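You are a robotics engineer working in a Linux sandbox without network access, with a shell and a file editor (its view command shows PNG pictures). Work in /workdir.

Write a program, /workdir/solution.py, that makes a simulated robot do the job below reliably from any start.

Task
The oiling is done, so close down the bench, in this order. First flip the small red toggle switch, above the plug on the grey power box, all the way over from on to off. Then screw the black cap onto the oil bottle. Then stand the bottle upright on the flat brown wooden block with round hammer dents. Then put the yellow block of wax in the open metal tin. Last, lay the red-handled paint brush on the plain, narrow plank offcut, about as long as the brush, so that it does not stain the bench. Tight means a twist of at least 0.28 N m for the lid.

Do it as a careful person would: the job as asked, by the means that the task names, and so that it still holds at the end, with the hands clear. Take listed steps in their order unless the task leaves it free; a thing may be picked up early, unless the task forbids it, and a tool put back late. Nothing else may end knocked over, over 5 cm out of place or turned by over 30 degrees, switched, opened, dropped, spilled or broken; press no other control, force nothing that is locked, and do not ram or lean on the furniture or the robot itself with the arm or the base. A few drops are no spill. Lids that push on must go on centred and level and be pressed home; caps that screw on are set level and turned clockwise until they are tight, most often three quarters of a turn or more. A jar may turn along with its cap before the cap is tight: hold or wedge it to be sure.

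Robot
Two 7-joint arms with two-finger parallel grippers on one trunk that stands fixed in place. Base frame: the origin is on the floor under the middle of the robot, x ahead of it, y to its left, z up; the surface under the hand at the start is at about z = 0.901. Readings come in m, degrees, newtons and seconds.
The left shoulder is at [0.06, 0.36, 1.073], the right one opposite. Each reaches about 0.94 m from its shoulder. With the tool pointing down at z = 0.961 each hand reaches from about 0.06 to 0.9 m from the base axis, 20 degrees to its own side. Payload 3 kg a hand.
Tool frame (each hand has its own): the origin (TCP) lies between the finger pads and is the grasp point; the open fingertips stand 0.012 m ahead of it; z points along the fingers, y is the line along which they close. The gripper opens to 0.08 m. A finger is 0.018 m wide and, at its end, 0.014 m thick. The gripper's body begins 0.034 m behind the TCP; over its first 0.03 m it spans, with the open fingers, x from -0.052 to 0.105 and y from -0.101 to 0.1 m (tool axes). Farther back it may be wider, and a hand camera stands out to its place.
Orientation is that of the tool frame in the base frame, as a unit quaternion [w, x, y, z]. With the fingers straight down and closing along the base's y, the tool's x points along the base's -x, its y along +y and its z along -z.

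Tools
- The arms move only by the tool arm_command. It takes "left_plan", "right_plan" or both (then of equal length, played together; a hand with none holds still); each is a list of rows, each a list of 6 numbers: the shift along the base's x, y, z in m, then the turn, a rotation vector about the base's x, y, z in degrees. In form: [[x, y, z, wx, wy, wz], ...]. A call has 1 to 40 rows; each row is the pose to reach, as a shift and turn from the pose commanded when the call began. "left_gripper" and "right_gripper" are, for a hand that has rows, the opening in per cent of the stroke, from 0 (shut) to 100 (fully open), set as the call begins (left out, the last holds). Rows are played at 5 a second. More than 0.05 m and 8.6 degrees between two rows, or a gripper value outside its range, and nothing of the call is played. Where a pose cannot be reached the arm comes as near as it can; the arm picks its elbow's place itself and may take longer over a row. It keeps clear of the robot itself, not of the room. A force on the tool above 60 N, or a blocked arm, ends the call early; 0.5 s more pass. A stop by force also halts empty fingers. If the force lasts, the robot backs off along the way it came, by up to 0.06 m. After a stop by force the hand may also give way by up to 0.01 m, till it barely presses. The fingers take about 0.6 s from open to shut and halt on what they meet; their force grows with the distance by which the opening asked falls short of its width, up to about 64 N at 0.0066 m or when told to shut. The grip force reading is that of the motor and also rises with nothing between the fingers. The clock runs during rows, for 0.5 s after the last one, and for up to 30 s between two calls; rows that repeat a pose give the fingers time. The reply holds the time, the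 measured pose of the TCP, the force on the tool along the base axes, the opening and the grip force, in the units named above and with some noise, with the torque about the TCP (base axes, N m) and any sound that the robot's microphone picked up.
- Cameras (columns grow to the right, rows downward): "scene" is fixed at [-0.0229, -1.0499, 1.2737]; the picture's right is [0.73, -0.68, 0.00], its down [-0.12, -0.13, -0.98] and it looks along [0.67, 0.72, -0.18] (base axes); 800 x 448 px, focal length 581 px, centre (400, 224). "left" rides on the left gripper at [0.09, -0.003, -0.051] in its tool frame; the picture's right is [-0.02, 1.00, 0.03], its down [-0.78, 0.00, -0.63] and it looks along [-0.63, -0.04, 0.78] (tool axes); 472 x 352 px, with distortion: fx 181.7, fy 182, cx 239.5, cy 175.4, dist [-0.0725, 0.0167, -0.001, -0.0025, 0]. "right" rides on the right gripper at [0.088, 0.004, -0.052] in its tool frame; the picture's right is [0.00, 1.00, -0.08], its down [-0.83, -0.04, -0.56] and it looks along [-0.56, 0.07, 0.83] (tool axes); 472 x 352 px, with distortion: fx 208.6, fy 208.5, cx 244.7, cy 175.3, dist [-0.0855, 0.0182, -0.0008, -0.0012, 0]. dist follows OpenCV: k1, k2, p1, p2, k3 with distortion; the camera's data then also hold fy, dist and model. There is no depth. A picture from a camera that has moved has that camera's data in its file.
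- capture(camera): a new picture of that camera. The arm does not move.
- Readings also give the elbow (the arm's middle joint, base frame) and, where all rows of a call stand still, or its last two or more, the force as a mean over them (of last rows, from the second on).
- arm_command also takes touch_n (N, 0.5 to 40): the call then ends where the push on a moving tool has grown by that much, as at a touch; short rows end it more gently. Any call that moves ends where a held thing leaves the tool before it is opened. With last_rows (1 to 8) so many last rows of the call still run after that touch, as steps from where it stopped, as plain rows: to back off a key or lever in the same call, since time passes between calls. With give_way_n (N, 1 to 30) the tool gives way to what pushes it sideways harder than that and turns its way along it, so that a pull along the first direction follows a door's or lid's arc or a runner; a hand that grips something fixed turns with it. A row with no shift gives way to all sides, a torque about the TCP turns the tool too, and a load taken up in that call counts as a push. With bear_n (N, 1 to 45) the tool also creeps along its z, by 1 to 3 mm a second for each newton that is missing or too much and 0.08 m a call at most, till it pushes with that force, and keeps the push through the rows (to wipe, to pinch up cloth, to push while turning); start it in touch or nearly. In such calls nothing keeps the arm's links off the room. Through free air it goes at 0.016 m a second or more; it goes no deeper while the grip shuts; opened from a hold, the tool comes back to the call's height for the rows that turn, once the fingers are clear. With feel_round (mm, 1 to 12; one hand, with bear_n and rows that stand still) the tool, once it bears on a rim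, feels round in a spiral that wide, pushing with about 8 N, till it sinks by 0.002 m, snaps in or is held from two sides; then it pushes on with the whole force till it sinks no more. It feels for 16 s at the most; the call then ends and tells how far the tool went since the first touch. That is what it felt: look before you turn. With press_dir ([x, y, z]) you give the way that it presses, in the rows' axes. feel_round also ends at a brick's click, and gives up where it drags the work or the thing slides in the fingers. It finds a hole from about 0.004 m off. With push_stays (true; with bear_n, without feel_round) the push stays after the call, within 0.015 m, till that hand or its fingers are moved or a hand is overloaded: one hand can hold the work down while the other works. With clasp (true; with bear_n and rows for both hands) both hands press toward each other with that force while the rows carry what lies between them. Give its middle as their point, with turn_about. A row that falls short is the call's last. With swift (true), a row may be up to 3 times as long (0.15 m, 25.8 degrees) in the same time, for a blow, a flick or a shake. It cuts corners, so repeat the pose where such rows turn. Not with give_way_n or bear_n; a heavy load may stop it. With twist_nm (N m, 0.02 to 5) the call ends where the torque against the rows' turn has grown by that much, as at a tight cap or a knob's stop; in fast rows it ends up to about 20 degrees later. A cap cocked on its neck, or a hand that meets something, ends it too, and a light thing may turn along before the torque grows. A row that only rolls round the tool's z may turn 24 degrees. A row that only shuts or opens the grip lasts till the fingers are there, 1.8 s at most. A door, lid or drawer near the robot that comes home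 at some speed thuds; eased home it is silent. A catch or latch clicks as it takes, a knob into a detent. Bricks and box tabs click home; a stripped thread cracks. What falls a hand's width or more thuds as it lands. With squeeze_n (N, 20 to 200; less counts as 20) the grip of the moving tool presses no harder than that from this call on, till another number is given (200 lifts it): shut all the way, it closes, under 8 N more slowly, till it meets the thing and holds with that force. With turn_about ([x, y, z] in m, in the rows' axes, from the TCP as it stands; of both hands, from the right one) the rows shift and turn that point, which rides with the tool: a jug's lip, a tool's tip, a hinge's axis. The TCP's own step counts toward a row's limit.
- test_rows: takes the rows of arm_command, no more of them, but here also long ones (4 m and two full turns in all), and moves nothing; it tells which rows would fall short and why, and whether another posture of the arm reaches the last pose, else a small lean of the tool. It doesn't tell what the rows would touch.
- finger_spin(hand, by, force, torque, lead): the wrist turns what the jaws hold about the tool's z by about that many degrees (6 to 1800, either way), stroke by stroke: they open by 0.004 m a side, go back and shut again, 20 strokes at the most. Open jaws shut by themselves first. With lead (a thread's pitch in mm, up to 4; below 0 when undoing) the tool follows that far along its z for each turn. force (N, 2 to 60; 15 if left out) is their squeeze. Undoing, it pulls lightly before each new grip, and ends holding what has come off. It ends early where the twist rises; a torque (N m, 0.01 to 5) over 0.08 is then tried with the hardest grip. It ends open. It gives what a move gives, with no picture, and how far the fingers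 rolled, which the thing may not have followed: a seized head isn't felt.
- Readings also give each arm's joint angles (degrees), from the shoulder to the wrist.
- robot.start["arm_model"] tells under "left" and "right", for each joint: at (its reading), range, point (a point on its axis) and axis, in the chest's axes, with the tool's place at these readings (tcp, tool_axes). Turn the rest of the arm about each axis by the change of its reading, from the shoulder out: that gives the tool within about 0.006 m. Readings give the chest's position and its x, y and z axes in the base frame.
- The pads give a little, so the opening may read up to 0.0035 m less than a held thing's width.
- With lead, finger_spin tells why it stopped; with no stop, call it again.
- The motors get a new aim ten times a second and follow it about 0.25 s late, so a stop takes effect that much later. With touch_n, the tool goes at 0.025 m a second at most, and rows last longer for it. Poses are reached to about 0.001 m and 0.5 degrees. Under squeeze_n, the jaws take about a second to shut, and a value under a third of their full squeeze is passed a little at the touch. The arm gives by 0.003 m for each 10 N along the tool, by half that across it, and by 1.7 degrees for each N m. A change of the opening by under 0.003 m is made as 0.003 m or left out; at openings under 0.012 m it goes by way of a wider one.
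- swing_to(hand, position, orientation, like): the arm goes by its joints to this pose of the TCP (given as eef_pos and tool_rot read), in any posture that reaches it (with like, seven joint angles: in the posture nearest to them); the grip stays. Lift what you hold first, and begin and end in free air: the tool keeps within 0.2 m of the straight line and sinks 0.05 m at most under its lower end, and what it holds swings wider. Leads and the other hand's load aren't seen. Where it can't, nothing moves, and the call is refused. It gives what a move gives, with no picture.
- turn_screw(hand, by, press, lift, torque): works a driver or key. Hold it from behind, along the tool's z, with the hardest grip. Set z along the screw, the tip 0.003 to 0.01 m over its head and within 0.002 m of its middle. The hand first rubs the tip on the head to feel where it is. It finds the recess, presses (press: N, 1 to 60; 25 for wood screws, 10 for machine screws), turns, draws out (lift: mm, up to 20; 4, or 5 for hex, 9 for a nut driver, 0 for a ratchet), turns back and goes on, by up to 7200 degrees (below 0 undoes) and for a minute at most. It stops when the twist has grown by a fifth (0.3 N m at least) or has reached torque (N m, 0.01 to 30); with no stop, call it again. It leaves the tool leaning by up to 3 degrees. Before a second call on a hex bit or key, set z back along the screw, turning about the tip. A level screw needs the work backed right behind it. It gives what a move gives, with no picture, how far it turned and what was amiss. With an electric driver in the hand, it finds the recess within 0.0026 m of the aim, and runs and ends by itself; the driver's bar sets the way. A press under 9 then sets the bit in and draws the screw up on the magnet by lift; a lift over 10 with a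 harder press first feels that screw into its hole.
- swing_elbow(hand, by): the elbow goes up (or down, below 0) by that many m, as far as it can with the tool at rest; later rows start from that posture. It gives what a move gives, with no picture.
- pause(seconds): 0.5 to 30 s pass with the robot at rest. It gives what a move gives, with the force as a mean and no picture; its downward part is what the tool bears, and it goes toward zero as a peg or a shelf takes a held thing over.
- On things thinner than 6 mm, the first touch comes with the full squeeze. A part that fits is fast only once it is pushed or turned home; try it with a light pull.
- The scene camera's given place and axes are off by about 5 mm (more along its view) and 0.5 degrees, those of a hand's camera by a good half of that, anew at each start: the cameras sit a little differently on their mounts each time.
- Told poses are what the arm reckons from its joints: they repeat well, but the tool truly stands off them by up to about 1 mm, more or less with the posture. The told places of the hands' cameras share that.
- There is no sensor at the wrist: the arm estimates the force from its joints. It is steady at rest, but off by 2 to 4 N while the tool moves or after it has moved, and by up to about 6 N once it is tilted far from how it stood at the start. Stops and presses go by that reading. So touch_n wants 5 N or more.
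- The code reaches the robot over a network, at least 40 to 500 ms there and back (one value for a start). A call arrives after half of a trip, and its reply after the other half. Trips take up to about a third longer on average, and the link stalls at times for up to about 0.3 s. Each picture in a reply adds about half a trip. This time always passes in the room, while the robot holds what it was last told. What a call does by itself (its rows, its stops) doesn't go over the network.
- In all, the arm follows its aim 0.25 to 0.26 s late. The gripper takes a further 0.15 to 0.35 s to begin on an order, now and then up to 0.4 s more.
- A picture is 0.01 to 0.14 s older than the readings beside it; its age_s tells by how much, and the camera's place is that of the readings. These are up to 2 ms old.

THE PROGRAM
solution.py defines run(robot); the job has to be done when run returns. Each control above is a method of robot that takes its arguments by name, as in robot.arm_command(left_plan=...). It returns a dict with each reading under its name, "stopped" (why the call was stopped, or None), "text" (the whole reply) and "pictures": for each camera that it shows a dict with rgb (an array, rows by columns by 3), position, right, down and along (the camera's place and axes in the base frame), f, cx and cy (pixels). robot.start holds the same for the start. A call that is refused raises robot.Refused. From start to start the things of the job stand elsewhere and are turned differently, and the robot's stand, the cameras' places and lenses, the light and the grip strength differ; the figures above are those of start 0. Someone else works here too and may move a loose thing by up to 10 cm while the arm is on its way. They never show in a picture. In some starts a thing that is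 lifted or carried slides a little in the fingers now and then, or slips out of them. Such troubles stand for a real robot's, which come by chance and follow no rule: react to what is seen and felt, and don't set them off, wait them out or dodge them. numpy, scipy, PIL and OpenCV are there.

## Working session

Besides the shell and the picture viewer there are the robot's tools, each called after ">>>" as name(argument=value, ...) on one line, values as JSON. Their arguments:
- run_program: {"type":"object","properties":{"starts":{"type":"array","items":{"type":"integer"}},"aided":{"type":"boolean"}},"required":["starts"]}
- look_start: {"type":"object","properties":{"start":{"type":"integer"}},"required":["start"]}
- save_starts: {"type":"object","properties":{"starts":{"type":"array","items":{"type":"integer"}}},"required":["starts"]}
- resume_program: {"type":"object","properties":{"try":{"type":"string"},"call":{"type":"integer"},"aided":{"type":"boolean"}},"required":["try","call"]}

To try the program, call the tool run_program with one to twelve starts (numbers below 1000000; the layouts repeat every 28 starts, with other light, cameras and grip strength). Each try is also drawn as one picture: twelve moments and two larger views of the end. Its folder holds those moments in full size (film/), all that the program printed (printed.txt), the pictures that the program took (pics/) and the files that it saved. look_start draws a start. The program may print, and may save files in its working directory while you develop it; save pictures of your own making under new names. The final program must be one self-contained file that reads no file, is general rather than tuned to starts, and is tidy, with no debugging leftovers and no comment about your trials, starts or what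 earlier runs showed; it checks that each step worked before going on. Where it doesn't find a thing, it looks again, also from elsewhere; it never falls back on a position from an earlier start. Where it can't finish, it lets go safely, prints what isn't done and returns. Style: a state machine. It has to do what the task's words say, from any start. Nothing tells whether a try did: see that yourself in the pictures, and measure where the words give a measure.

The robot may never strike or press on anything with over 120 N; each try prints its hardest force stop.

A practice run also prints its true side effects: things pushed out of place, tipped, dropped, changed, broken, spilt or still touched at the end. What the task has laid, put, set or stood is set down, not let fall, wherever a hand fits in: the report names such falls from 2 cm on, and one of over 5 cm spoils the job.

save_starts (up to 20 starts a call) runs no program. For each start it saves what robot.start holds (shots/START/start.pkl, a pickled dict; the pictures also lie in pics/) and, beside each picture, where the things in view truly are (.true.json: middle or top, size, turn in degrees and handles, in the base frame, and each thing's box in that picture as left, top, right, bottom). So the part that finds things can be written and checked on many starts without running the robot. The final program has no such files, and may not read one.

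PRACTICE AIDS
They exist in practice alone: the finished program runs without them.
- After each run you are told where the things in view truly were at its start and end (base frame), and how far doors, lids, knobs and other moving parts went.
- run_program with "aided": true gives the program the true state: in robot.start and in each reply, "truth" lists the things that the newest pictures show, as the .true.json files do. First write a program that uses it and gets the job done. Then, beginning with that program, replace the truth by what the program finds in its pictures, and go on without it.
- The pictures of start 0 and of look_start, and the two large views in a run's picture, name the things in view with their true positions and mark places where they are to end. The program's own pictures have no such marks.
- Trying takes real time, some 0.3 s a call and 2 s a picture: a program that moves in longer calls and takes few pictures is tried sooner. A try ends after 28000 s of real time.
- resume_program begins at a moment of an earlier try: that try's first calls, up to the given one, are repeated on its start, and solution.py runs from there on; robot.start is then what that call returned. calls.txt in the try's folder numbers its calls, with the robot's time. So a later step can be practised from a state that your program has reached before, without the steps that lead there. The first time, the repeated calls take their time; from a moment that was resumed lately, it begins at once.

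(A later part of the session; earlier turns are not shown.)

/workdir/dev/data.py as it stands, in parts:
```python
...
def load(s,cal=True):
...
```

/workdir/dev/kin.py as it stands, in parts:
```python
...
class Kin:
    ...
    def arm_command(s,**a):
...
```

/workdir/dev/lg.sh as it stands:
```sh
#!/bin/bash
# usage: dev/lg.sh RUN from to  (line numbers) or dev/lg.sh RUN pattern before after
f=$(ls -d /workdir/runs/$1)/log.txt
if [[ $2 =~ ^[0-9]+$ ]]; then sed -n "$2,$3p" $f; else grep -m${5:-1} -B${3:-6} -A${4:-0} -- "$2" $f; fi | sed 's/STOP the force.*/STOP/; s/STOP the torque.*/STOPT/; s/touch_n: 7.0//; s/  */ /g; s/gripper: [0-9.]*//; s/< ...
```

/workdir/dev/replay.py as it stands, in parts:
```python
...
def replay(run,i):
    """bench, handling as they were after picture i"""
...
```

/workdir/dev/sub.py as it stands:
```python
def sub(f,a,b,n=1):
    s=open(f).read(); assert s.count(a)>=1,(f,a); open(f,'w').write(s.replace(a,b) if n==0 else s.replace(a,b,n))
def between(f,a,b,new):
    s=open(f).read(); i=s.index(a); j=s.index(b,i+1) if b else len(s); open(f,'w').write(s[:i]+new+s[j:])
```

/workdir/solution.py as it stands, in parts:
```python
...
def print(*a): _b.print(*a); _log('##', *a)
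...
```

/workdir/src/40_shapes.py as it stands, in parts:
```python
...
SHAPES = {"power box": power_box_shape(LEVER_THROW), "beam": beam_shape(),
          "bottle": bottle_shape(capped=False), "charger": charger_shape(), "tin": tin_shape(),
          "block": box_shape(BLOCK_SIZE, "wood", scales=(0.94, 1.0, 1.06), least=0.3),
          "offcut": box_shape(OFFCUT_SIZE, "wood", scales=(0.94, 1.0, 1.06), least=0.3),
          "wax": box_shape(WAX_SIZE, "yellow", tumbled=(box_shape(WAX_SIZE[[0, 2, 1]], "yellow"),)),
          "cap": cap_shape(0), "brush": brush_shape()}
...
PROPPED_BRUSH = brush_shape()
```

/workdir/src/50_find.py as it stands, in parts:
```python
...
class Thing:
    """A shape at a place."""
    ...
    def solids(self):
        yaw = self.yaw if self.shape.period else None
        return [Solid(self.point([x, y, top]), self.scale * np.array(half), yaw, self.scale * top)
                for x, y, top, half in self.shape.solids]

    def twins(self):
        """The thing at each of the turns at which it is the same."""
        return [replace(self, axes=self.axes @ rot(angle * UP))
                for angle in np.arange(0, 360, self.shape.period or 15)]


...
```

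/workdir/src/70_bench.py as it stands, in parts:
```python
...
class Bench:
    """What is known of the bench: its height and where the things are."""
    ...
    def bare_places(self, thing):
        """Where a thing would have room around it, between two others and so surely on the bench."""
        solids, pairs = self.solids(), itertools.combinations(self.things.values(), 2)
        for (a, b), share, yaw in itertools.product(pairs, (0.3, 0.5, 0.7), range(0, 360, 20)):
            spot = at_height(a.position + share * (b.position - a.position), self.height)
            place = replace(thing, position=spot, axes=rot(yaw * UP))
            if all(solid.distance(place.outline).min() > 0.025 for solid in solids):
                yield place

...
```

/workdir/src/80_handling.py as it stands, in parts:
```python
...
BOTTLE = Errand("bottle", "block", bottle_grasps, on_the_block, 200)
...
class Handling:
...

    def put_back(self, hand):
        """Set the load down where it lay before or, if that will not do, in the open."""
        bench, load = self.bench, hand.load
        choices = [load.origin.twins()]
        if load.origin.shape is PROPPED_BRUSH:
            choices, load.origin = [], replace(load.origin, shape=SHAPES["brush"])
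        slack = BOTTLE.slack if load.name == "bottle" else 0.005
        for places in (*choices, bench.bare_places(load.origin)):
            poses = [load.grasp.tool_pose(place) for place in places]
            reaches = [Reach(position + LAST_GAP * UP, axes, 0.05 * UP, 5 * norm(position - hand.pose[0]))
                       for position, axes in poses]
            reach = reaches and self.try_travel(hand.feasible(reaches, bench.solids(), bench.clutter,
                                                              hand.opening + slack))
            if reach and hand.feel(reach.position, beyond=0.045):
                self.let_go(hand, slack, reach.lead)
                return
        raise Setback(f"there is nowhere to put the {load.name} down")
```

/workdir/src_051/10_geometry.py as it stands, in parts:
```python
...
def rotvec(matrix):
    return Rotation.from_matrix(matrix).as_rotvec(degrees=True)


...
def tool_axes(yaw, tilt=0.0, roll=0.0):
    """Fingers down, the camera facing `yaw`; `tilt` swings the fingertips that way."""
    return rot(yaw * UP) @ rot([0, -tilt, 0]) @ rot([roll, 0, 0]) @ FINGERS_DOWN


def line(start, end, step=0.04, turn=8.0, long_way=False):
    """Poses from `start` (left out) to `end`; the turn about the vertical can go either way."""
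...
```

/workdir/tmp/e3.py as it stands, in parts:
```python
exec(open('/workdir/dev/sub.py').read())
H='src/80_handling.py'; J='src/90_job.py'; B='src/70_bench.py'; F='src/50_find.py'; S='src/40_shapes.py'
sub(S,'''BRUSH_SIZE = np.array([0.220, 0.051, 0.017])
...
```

>>> run_program(starts=[0,3,5,7,9,12], aided=true)

```text
start 0: the program ran to its end; ended at 572 s after 306 calls; force stops 0; side effects: none; picture: runs/060_start0/film.png
truly, at the start (base frame, m): power switch middle [0.709, -0.741, 1.108], turned to 24.9 degrees (shut -25.0, open 25.0); linseed oil bottle middle [0.524, -0.356, 0.985], turned 154.0 degrees; striking block middle [0.67, -0.251, 0.915], turned -46.0 degrees; beeswax block middle [0.491, -0.276, 0.913], turned -36.0 degrees; open tin middle [0.838, -0.492, 0.932], turned 87.0 degrees; paint brush middle [0.534, -0.603, 0.91], turned -50.0 degrees; wood offcut middle [0.556, -0.081, 0.919], turned -86.0 degrees
truly, at the end (base frame, m): power switch middle [0.709, -0.741, 1.108], turned to 24.9 degrees (shut -25.0, open 25.0); linseed oil bottle middle [0.524, -0.356, 0.985], turned 154.0 degrees; striking block middle [0.67, -0.251, 0.915], turned -46.0 degrees; beeswax block middle [0.491, -0.276, 0.913], turned -36.0 degrees; open tin middle [0.838, -0.492, 0.932], turned 87.0 degrees; paint brush middle [0.641, -0.061, 0.929], turned 46.0 degrees; wood offcut middle [0.553, -0.08, 0.919], turned -89.0 degrees
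truly, parts that move: power switch turns from -25 (shut) to 25 (open) degrees: 24.9 at the start, 24.9 to 24.9 on the way, 24.9 at the end; vice jaw slides from -70 (shut) to 49 (open) mm: -0 at the start, -0 to -0 on the way, -0 at the end; vice handle turns from 0 (shut) to 360 (open) degrees: -0 at the start, -0 to -0 on the way, -0 at the end; second timber screw slides from 0 (shut) to 35 (open) mm: 0 at the start, 0 to 0 on the way, 0 at the end; bolt drawer slides from 0 (shut) to 330 (open) mm: 0 at the start, 0 to 0 on the way, 0 at the end
brush [ 534.7 -603.6  900.4] yaw-50 s0.38 true [0.534, -0.603, 0.91] -50.0 0
DROP on offcut [ 0.635 -0.056  0.949] 40
by handle [(array([ 0.64 , -0.054,  0.921]), 42, -17)]
brush [638.5 -55.4 913.4] yaw42 s0.28 true [0.638, -0.058, 0.931] 42.0 14
by handle [(array([ 0.639, -0.058,  0.926]), 42, -14)]
LAY_BRUSH: there is nowhere to put the brush down
by handle [(array([ 0.64 , -0.055,  0.922]), 44, -17)]
brush [638.7 -56.7 913.7] yaw44 s0.28 true [0.639, -0.058, 0.93] 43.0 14
by handle [(array([ 0.64 , -0.058,  0.925]), 43, -15)]
LAY_BRUSH: there is nowhere to put the brush down
by handle [(array([ 0.642, -0.057,  0.921]), 45, -17)]
brush [640.3 -59.  913.3] yaw45 s0.28 true [0.641, -0.06, 0.93] 44.0 14
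by handle [(array([ 0.642, -0.06 ,  0.925]), 44, -14)]
LAY_BRUSH: there is nowhere to put the brush down
by handle [(array([ 0.642, -0.057,  0.921]), 45, -17)]
brush [640.4 -59.3 913.1] yaw45 s0.28 true [0.64, -0.061, 0.93] 45.0 14
by handle [(array([ 0.641, -0.06 ,  0.925]), 45, -14)]
LAY_BRUSH: there is nowhere to put the brush down
by handle [(array([ 0.642, -0.057,  0.921]), 46, -17)]
brush [640.  -58.3 912.5] yaw46 s0.28 true [0.64, -0.06, 0.929] 45.0 13
by handle [(array([ 0.641, -0.059,  0.925]), 45, -13)]
LAY_BRUSH: the fingers met something over the brush
by handle [(array([ 0.642, -0.058,  0.921]), 46, -17)]
brush [640.  -59.4 912.7] yaw46 s0.28 true [0.641, -0.06, 0.929] 46.0 13
by handle [(array([ 0.642, -0.06 ,  0.924]), 45, -13)]
LAY_BRUSH: the fingers met something over the brush
Not done: lay the brush on the offcut

start 3: the program ran to its end; ended at 111 s after 64 calls; force stops 0; side effects: none; picture: runs/060_start3/film.png
truly, at the start (base frame, m): power switch middle [0.756, -0.654, 1.108], turned to 24.9 degrees (shut -25.0, open 25.0); linseed oil bottle middle [0.635, -0.063, 0.986], turned -127.0 degrees; striking block middle [0.7, -0.155, 0.915], turned -54.0 degrees; beeswax block middle [0.474, -0.377, 0.914], turned -32.0 degrees; open tin middle [0.88, -0.442, 0.933], turned 103.0 degrees; paint brush middle [0.574, -0.518, 0.91], turned -48.0 degrees; wood offcut middle [0.445, -0.004, 0.92], turned -147.0 degrees
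truly, at the end (base frame, m): power switch middle [0.756, -0.654, 1.108], turned to 24.9 degrees (shut -25.0, open 25.0); linseed oil bottle middle [0.635, -0.063, 0.986], turned -127.0 degrees; striking block middle [0.7, -0.155, 0.915], turned -54.0 degrees; beeswax block middle [0.474, -0.377, 0.914], turned -32.0 degrees; open tin middle [0.88, -0.442, 0.933], turned 103.0 degrees; paint brush middle [0.445, -0.004, 0.946], turned 31.0 degrees; wood offcut middle [0.444, -0.003, 0.92], turned -148.0 degrees
truly, parts that move: power switch turns from -25 (shut) to 25 (open) degrees: 24.9 at the start, 24.9 to 24.9 on the way, 24.9 at the end; vice jaw slides from -70 (shut) to 49 (open) mm: -0 at the start, -0 to -0 on the way, -0 at the end; vice handle turns from 0 (shut) to 360 (open) degrees: -0 at the start, -0 to -0 on the way, -0 at the end; bolt drawer slides from 0 (shut) to 330 (open) mm: 0 at the start, 0 to 0 on the way, 0 at the end
brush [ 575.8 -518.   902. ] yaw-48 s0.37 true [0.574, -0.518, 0.91] -48.0 0
real: the brush slipped out of the fingers
by handle [(array([ 0.573, -0.512,  0.906]), -49, -3)]
brush [ 575.9 -509.4  902. ] yaw-47 s0.37 true [0.575, -0.51, 0.91] -47.0 0
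All done.

start 5: the program ran to its end; ended at 189 s after 95 calls; force stops 0; side effects: none; picture: runs/060_start5/film.png
truly, at the start (base frame, m): power switch middle [0.899, -0.506, 1.106], turned to 24.9 degrees (shut -25.0, open 25.0); linseed oil bottle middle [0.752, -0.067, 0.983], turned -149.0 degrees; striking block middle [0.668, 0.085, 0.912], turned 33.0 degrees; beeswax block middle [0.685, -0.232, 0.911], turned 24.0 degrees; open tin middle [0.931, -0.197, 0.93], turned 85.0 degrees; paint brush middle [0.728, -0.422, 0.908], turned -37.0 degrees; wood offcut middle [0.511, -0.019, 0.915], turned -64.0 degrees; lid middle [0.532, -0.21, 0.907], turned -34.0 degrees
truly, at the end (base frame, m): power switch middle [0.899, -0.506, 1.106], turned to 24.9 degrees (shut -25.0, open 25.0); linseed oil bottle middle [0.752, -0.067, 0.983], turned -149.0 degrees; striking block middle [0.668, 0.085, 0.912], turned 33.0 degrees; beeswax block middle [0.685, -0.232, 0.911], turned 24.0 degrees; open tin middle [0.931, -0.197, 0.93], turned 85.0 degrees; paint brush middle [0.514, -0.023, 0.939], turned -64.0 degrees; wood offcut middle [0.511, -0.019, 0.915], turned -64.0 degrees
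truly, parts that move: power switch turns from -25 (shut) to 25 (open) degrees: 24.9 at the start, 24.9 to 24.9 on the way, 24.9 at the end; vice jaw slides from -70 (shut) to 49 (open) mm: -0 at the start, -0 to -0 on the way, -0 at the end; vice handle turns from 0 (shut) to 360 (open) degrees: -0 at the start, -0 to -0 on the way, -0 at the end; bolt drawer slides from 0 (shut) to 330 (open) mm: 0 at the start, 0 to 0 on the way, 0 at the end
brush [ 729.3 -421.8  900. ] yaw-37 s0.35 true [0.728, -0.422, 0.908] -37.0 0
DROP on offcut [ 0.591 -0.11   0.943] -37
by handle [(array([ 0.599, -0.125,  0.926]), -35, -16)]
brush [ 596.8 -123.4  917.9] yaw-35 s0.28 true [0.598, -0.124, 0.931] -36.0 15
by handle [(array([ 0.598, -0.123,  0.924]), -36, -15)]
All done.

start 7: the program ran to its end; ended at 173 s after 96 calls; force stops 0; side effects: none; picture: runs/060_start7/film.png
truly, at the start (base frame, m): power switch middle [0.824, -0.533, 1.116], turned to 24.9 degrees (shut -25.0, open 25.0); linseed oil bottle middle [0.601, -0.087, 0.994], turned -97.0 degrees; striking block middle [0.714, 0.072, 0.922], turned -54.0 degrees; beeswax block middle [0.615, -0.28, 0.922], turned 9.0 degrees; open tin middle [0.891, -0.271, 0.941], turned -156.0 degrees; paint brush middle [0.645, -0.421, 0.918], turned -43.0 degrees; wood offcut middle [0.401, -0.023, 0.927], turned -31.0 degrees
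truly, at the end (base frame, m): power switch middle [0.824, -0.533, 1.116], turned to 24.9 degrees (shut -25.0, open 25.0); linseed oil bottle middle [0.601, -0.087, 0.994], turned -97.0 degrees; striking block middle [0.714, 0.072, 0.922], turned -54.0 degrees; beeswax block middle [0.617, -0.285, 0.922], turned 13.0 degrees; open tin middle [0.891, -0.271, 0.941], turned -156.0 degrees; paint brush middle [0.399, -0.019, 0.952], turned -28.0 degrees; wood offcut middle [0.401, -0.024, 0.927], turned -31.0 degrees
truly, parts that move: power switch turns from -25 (shut) to 25 (open) degrees: 24.9 at the start, 24.9 to 24.9 on the way, 24.9 at the end; vice jaw slides from -70 (shut) to 49 (open) mm: -0 at the start, -0 to -0 on the way, -0 at the end; vice handle turns from 0 (shut) to 360 (open) degrees: -0 at the start, -0 to -0 on the way, -0 at the end; second timber screw slides from 0 (shut) to 35 (open) mm: 0 at the start, 0 to 0 on the way, 0 at the end; bolt drawer slides from 0 (shut) to 330 (open) mm: 0 at the start, 0 to 0 on the way, 0 at the end
brush [ 645.8 -419.9  910.3] yaw-43 s0.37 true [0.645, -0.421, 0.918] -43.0 0
DROP on charger [ 0.65  -0.277  0.976] -21
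by handle [(array([ 0.652, -0.27 ,  0.949]), -30, 18)]
brush [ 654.1 -271.6  941.3] yaw-30 s0.28 true [0.65, -0.268, 0.951] -30.0 20
by handle [(array([ 0.647, -0.266,  0.95 ]), -30, 22)]
All done.

start 9: the program ran to its end; ended at 344 s after 205 calls; force stops 0; side effects: none; picture: runs/060_start9/film.png
truly, at the start (base frame, m): power switch middle [0.819, -0.682, 1.102], turned to 24.9 degrees (shut -25.0, open 25.0); linseed oil bottle middle [0.636, -0.263, 0.979], turned 175.0 degrees; striking block middle [0.739, -0.151, 0.909], turned -159.0 degrees; beeswax block middle [0.592, -0.45, 0.907], turned 38.0 degrees; open tin middle [0.851, -0.337, 0.926], turned 60.0 degrees; paint brush middle [0.676, -0.622, 0.904], turned -51.0 degrees; wood offcut middle [0.471, -0.181, 0.912], turned -171.0 degrees; lid middle [0.529, -0.419, 0.903], turned -91.0 degrees
truly, at the end (base frame, m): power switch middle [0.819, -0.682, 1.102], turned to 24.9 degrees (shut -25.0, open 25.0); linseed oil bottle middle [0.636, -0.263, 0.979], turned 175.0 degrees; striking block middle [0.739, -0.151, 0.909], turned -159.0 degrees; beeswax block middle [0.592, -0.45, 0.907], turned 38.0 degrees; open tin middle [0.851, -0.337, 0.926], turned 60.0 degrees; paint brush middle [0.643, -0.38, 0.93], turned -54.0 degrees; wood offcut middle [0.471, -0.181, 0.912], turned -171.0 degrees
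truly, parts that move: power switch turns from -25 (shut) to 25 (open) degrees: 24.9 at the start, 24.9 to 24.9 on the way, 24.9 at the end; vice jaw slides from -70 (shut) to 49 (open) mm: -0 at the start, -0 to -0 on the way, -0 at the end; vice handle turns from 0 (shut) to 360 (open) degrees: -0 at the start, -0 to -0 on the way, -0 at the end
brush [ 677.4 -623.2  894.8] yaw-51 s0.44 true [0.676, -0.622, 0.904] -51.0 0
DROP on charger [ 0.661 -0.419  0.96 ] -51
by handle [(array([ 0.637, -0.38 ,  0.928]), -55, 16)]
brush [ 638.9 -381.9  919.6] yaw-55 s0.28 true [0.643, -0.38, 0.93] -54.0 15
by handle [(array([ 0.638, -0.381,  0.933]), -54, 19)]
LAY_BRUSH: no hand gets at the brush
by handle [(array([ 0.638, -0.38 ,  0.928]), -55, 16)]
brush [ 639.  -382.   919.6] yaw-55 s0.28 true [0.643, -0.38, 0.93] -54.0 15
by handle [(array([ 0.638, -0.381,  0.933]), -54, 20)]
LAY_BRUSH: no hand gets at the brush
by handle [(array([ 0.637, -0.38 ,  0.928]), -55, 17)]
brush [ 638.8 -382.1  919.9] yaw-55 s0.28 true [0.643, -0.38, 0.93] -54.0 15
by handle [(array([ 0.638, -0.381,  0.933]), -54, 20)]
LAY_BRUSH: no hand gets at the brush
by handle [(array([ 0.638, -0.38 ,  0.928]), -55, 16)]
brush [ 639.  -381.6  919.4] yaw-55 s0.28 true [0.643, -0.38, 0.93] -54.0 15
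by handle [(array([ 0.638, -0.381,  0.933]), -54, 19)]
LAY_BRUSH: no hand gets at the brush
by handle [(array([ 0.637, -0.38 ,  0.928]), -55, 16)]
brush [ 638.7 -381.6  919.9] yaw-55 s0.28 true [0.643, -0.38, 0.93] -54.0 15
by handle [(array([ 0.638, -0.381,  0.933]), -54, 19)]
LAY_BRUSH: no hand gets at the brush
by handle [(array([ 0.638, -0.38 ,  0.928]), -55, 16)]
brush [ 639.2 -382.   919.4] yaw-55 s0.28 true [0.643, -0.38, 0.93] -54.0 15
by handle [(array([ 0.64 , -0.382,  0.933]), -53, 19)]
LAY_BRUSH: no hand gets at the brush
Not done: lay the brush on the offcut

start 12: the program ran to its end; ended at 147 s after 94 calls; force stops 0; side effects: none; picture: runs/060_start12/film.png
truly, at the start (base frame, m): power switch middle [0.845, -0.611, 1.1], turned to 24.9 degrees (shut -25.0, open 25.0); linseed oil bottle middle [0.643, -0.313, 0.977], turned 119.0 degrees; striking block middle [0.707, -0.081, 0.905], turned 102.0 degrees; beeswax block middle [0.584, -0.396, 0.905], turned 151.0 degrees; open tin middle [0.884, -0.358, 0.924], turned 111.0 degrees; paint brush middle [0.615, -0.51, 0.902], turned -41.0 degrees; wood offcut middle [0.492, -0.063, 0.911], turned -132.0 degrees; lid middle [0.541, -0.282, 0.901], turned 19.0 degrees
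truly, at the end (base frame, m): power switch middle [0.845, -0.611, 1.1], turned to 24.9 degrees (shut -25.0, open 25.0); linseed oil bottle middle [0.643, -0.313, 0.977], turned 119.0 degrees; striking block middle [0.707, -0.081, 0.905], turned 102.0 degrees; beeswax block middle [0.584, -0.392, 0.905], turned 154.0 degrees; open tin middle [0.884, -0.358, 0.924], turned 111.0 degrees; paint brush middle [0.491, -0.065, 0.936], turned 49.0 degrees; wood offcut middle [0.492, -0.063, 0.911], turned -132.0 degrees
truly, parts that move: power switch turns from -25 (shut) to 25 (open) degrees: 24.9 at the start, 24.9 to 24.9 on the way, 24.9 at the end; vice jaw slides from -70 (shut) to 49 (open) mm: -0 at the start, -0 to -0 on the way, -0 at the end; vice handle turns from 0 (shut) to 360 (open) degrees: -0 at the start, -0 to -0 on the way, -0 at the end
brush [ 616.5 -508.1  896.8] yaw-41 s0.32 true [0.615, -0.51, 0.902] -41.0 0
DROP on charger [ 0.589 -0.414  0.963] 17
by handle [(array([ 0.556, -0.447,  0.915]), 36, 15)]
brush [ 558.1 -445.4  906.6] yaw36 s0.28 true [0.558, -0.448, 0.913] 34.0 18
by handle [(array([ 0.557, -0.448,  0.915]), 34, 17)]
All done.
```

```bash
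cd /workdir; dev/lg.sh 059_start3 'locate brush' 0 6; echo; dev/lg.sh 060_start3 'locate brush' 0 7; cat tmp/xb.py; tail -3 runs/060_start3/calls.txt | cut -c1-100; sed -n 20,26p runs/060_start3/calls.txt | cut -c1-150
```

```text
 locate brush True [ 574.8 -517. 901.9] yaw-48 s0.41 true [ 574. -518. 910.] yaw-48.0
23 t36 r go n1 p522.2,-459.3,986.0 o51.9 F2,-1,1 Mz0.11 q-14,-6,2,139,0,47,35  
24 t41 r feel<lift<seize n16 p522.4,-459.2,914.3 o51.9 F1,-0,3 Mz0.09 q STOP
25 t43 r grip<lift<seize n1 p522.5,-459.1,914.3 o30.0 F1,0,3 Mz0.14 q squeeze_n: 50,  
26 t44 r move<lift<seize n4 p521.9,-459.0,986.3 o30.0 F0,0,1 Mz-0.27 q 
27 t48 r go<_survey n17 p711.9,-408.1,980.5 o30.0 F1,0,-0 Mz0.03 q-12,23,9,100,-4,56,-73 
## DROP on charger [ 0.738 -0.334 0.968] 71

 locate brush True [ 575. -517. 902.] yaw-48 s0.38 true [ 574. -518. 910.] yaw-48.0
22 t35 r go n1 p549.7,-488.6,989.5 o44.1 F2,0,0 Mz0.10 q-14,-3,-2,137,12,42,22  
23 t39 r feel<lift<seize n16 p549.0,-489.3,920.1 o44.1 F-2,2,3 Mz0.01 q STOP
24 t41 r grip<lift<seize n1 p549.6,-489.1,920.2 o22.6 F-1,-0,2 Mz0.09 q squeeze_n: 50,  
25 t42 r move<lift<seize n4 p549.2,-489.1,988.7 o7.8 F1,0,-0 Mz0.14 q STOP the held thing left the tool; the commanded pose 
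26 t44 l check_load<check<lift n0 p366.7,798.0,1338.0 o80.0 F1,0,-2 Mz0.11 q 
26 t44 r check_load<check<lift n0 p549.2,-489.1,988.7 o0.0 F0,0,1 Mz0.01 q 
## real: the brush slipped out of the fingers
import numpy as np, cv2
def tools(robot):
    n=[0]
    def show(tag):
        r=robot.capture(camera='right'); n[0]+=1
        cv2.imwrite('x%02d.png'%n[0], cv2.cvtColor(np.asarray(r['pictures']['right']['rgb']),cv2.COLOR_RGB2BGR))
        for t in r['truth']:
            if t['name'] in('paint brush',): print('   ', n[0], [v for k,v in t.items() if k in('centre','tilt','yaw')])
    def cmd(tag,rows=[[0]*6],o=None,h='right',**k):
        if o is not None: k[h+'_gripper']=100*o/0.08
        r=robot.arm_command(**{h+'_plan':rows},**k); print(tag,r['right_eef_pos'],r['right_opening'],r['right_gripper_force'],r['right_ft_force'],r['left_ft_force'],r['stopped'],r.get('heard'),end=''); show(tag)
    show('start')
    return cmd
62 105.0 s arm_command
63 105.2 s capture
64 110.5 s arm_command
20 33.2 s arm_command
21 33.5 s capture
22 34.7 s arm_command
23 39.0 s arm_command
24 40.8 s arm_command
25 42.3 s arm_command
26 44.0 s pause
```

```bash
cd /workdir && cat src/10_geometry.py tmp/xb.py > solution.py && cat >> solution.py <<'EOF'
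def run(robot):
    p=np.array(robot.start['right_eef_pos']); R=Rotation.from_quat(robot.start['right_tool_rot'],scalar_first=True).as_matrix()
    def c(rows,o=None,**k):
        if o is not None: k['right_gripper']=100*o/0.08
        r=robot.arm_command(right_plan=rows,**k); print(r['t'],r['right_eef_pos'],r['right_opening'],r['right_gripper_force'],r['stopped']); return r
    poses=line((p,R),(np.array([.5224,-.4592,.96]),tool_axes(-48)))+[(np.array([.5224,-.4592,z]),tool_axes(-48)) for z in np.linspace(.95,.9145,15)]
    c([np.r_[q-p,rotvec(r@R.T)].tolist() for q,r in poses],0.052)
    c([[0]*6],0,squeeze_n=50)
    c([[0,0,z,0,0,0] for z in (.0175,.035,.0525,.07)])
    for i in range(4): c([[0,0,0.01*(-1)**i,0,0,0]]*8)
EOF
```

```text
(no output)
```

>>> resume_program(try="060_start3", call=22, aided=true)

```text
start 3: the program ran to its end; ended at 51 s after 7 calls; force stops 0; side effects: none; picture: runs/061_start3/film.png
truly, at the start (base frame, m): power switch middle [0.756, -0.654, 1.108], turned to 24.9 degrees (shut -25.0, open 25.0); linseed oil bottle middle [0.635, -0.063, 0.986], turned -127.0 degrees; striking block middle [0.7, -0.155, 0.915], turned -54.0 degrees; beeswax block middle [0.474, -0.377, 0.914], turned -32.0 degrees; open tin middle [0.88, -0.442, 0.933], turned 103.0 degrees; paint brush middle [0.574, -0.518, 0.91], turned -48.0 degrees; wood offcut middle [0.445, -0.004, 0.92], turned -147.0 degrees
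truly, at the end (base frame, m): power switch middle [0.756, -0.654, 1.108], turned to 24.9 degrees (shut -25.0, open 25.0); linseed oil bottle middle [0.635, -0.063, 0.986], turned -127.0 degrees; striking block middle [0.7, -0.155, 0.915], turned -54.0 degrees; beeswax block middle [0.474, -0.377, 0.914], turned -32.0 degrees; open tin middle [0.88, -0.442, 0.933], turned 103.0 degrees; paint brush middle [0.573, -0.514, 0.91], turned -48.0 degrees; wood offcut middle [0.445, -0.004, 0.92], turned -147.0 degrees; lid middle [0.565, -0.348, 0.91], turned -16.0 degrees; battery charger middle [0.692, -0.453, 0.929], turned -50.0 degrees; vice jaw middle [0.489, -0.572, 0.835], slid to -0.0 (shut -0.07, open 0.049); vice handle middle [0.487, -0.573, 0.802], turned to -0.0 degrees (shut 0.0, open 360.0); wood chip middle [0.706, -0.311, 0.904], turned -32.0 degrees; battery charger cord middle [0.742, -0.603, 0.922]; battery charger plug middle [0.756, -0.653, 1.017], turned -140.0 degrees; oak peg middle [0.81, -0.226, 0.914], turned -130.0 degrees; wing nut middle [0.896, -0.556, 0.919], turned -50.0 degrees
truly, parts that move: power switch turns from -25 (shut) to 25 (open) degrees: 24.9 at the start, 24.9 to 24.9 on the way, 24.9 at the end; vice jaw slides from -70 (shut) to 49 (open) mm: -0 at the start, -0 to -0 on the way, -0 at the end; vice handle turns from 0 (shut) to 360 (open) degrees: -0 at the start, -0 to -0 on the way, -0 at the end
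38.8 [0.5222, -0.4593, 0.9144] 0.0519 0.0 None
40.5 [0.5222, -0.4593, 0.9145] 0.03 47.1 None
42.0 [0.5217, -0.459, 0.985] 0.0222 0.0 stopped in row 4 (right hand): the held thing left the tool; the commanded pose is now the measured one
44.3 [0.5219, -0.4593, 0.9948] 0.0 0.0 None
46.6 [0.5216, -0.4592, 0.9848] 0.0 0.0 None
49.0 [0.5216, -0.4592, 0.9949] 0.0 0.1 None
51.3 [0.5216, -0.4592, 0.985] 0.0 0.0 None
```

```bash
cd /workdir; cat > tmp/bare.py <<'EOF'
exec(open('/workdir/dev/replay.py').read())
for d in sorted(glob.glob('/workdir/runs/05[18]_*')+glob.glob('/workdir/runs/020_*')):
    K=pickle.load(open(d+'/states.pkl','rb')); k=K[-1]
    if 'brush' not in k['things'] or 'cap' in k['things']: continue
    B=Bench.__new__(Bench); B.hands=[]; B.height=k['height']
    B.things={n:Thing(SHAPES[n],*t) for n,t in k['things'].items()}; b=Thing(SHAPES['brush'],*K[0]['things']['brush']); B.things['brush']=b
    B.solids=lambda *a,B=B: Bench.solids(B,'brush')
    t=time.time(); P=list(B.bare_places(b)); print(d[-3:],len(P),len({round(p.yaw) for p in P}),'%.1fs'%(time.time()-t),end=' | ')
EOF
python tmp/bare.py
```

```text
100 164 18 0.6s | 101 161 18 0.6s | 102 104 18 0.6s | 103 454 18 0.7s | 104 309 18 0.6s | 105 271 18 0.6s | 106 97 18 0.6s | 107 30 10 0.6s | 108 23 11 0.6s | 109 78 18 0.6s | 110 141 17 0.6s | 111 274 18 0.6s | 116 274 18 0.6s | 122 83 18 0.6s | 123 3 2 0.6s | 124 102 18 0.6s | 125 303 18 0.7s | 127 35 18 0.5s | 128 166 18 0.6s | 129 168 18 0.6s | 130 101 18 0.6s | 132 289 18 0.6s | 134 97 18 0.6s | 130 103 18 0.6s | 131 446 18 0.7s | 133 267 17 0.6s | 135 33 10 0.6s | 
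```

```bash
cd /workdir && cat > tmp/e4.py <<'EOF'
exec(open('/workdir/dev/sub.py').read())
H='src/80_handling.py'; B='src/70_bench.py'
sub(B,'.min() > 0.025 for solid','.min() > 0.015 for solid')
between(H,'    def put_back(self','            poses = [load.grasp','''    def put_back(self, hand):
        """Set the load down where it lay before or, if that will not do, in the open."""
        bench, load = self.bench, hand.load
        choices = load.origin.twins(), bench.bare_places(load.origin)
        if load.origin.shape is PROPPED_BRUSH:
            choices, load.origin = choices[::-1], replace(load.origin, shape=SHAPES["brush"])
        slack = BOTTLE.slack if load.name == "bottle" else 0.005
        for places in choices:
''')
EOF
python tmp/e4.py; dev/b.sh; awk 'length>110{print FILENAME": "FNR}' src/*.py; python dev/kin.py 10 16 32 38 14
```

```text
10 L10 [detour cap] [put_back] STOW_WAX: the fingers did not close on the wax [drag_free] Not done: put the wax in the tin; lay the brush on the offcut
16 L16 [detour cap] [put_back] STOW_WAX: the fingers did not close on the wax [drag_free] Not done: put the wax in the tin; lay the brush on the offcut
32 L4 [open finger] [put_back] STOW_WAX: the fingers did not close on the wax [drag_free] Not done: put the wax in the tin; lay the brush on the offcut
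38 L10 [put_back] STOW_WAX: the fingers did not close on the wax [drag_free] Not done: put the wax in the tin; lay the brush on the offcut
14 L14 [drag_free] SEAT_CAP: no hand can take the cap to the bottle [detour cap] STOW_WAX: the fingers did not close on the wax Not done: put the wax in the tin; lay the brush on the offcut
```

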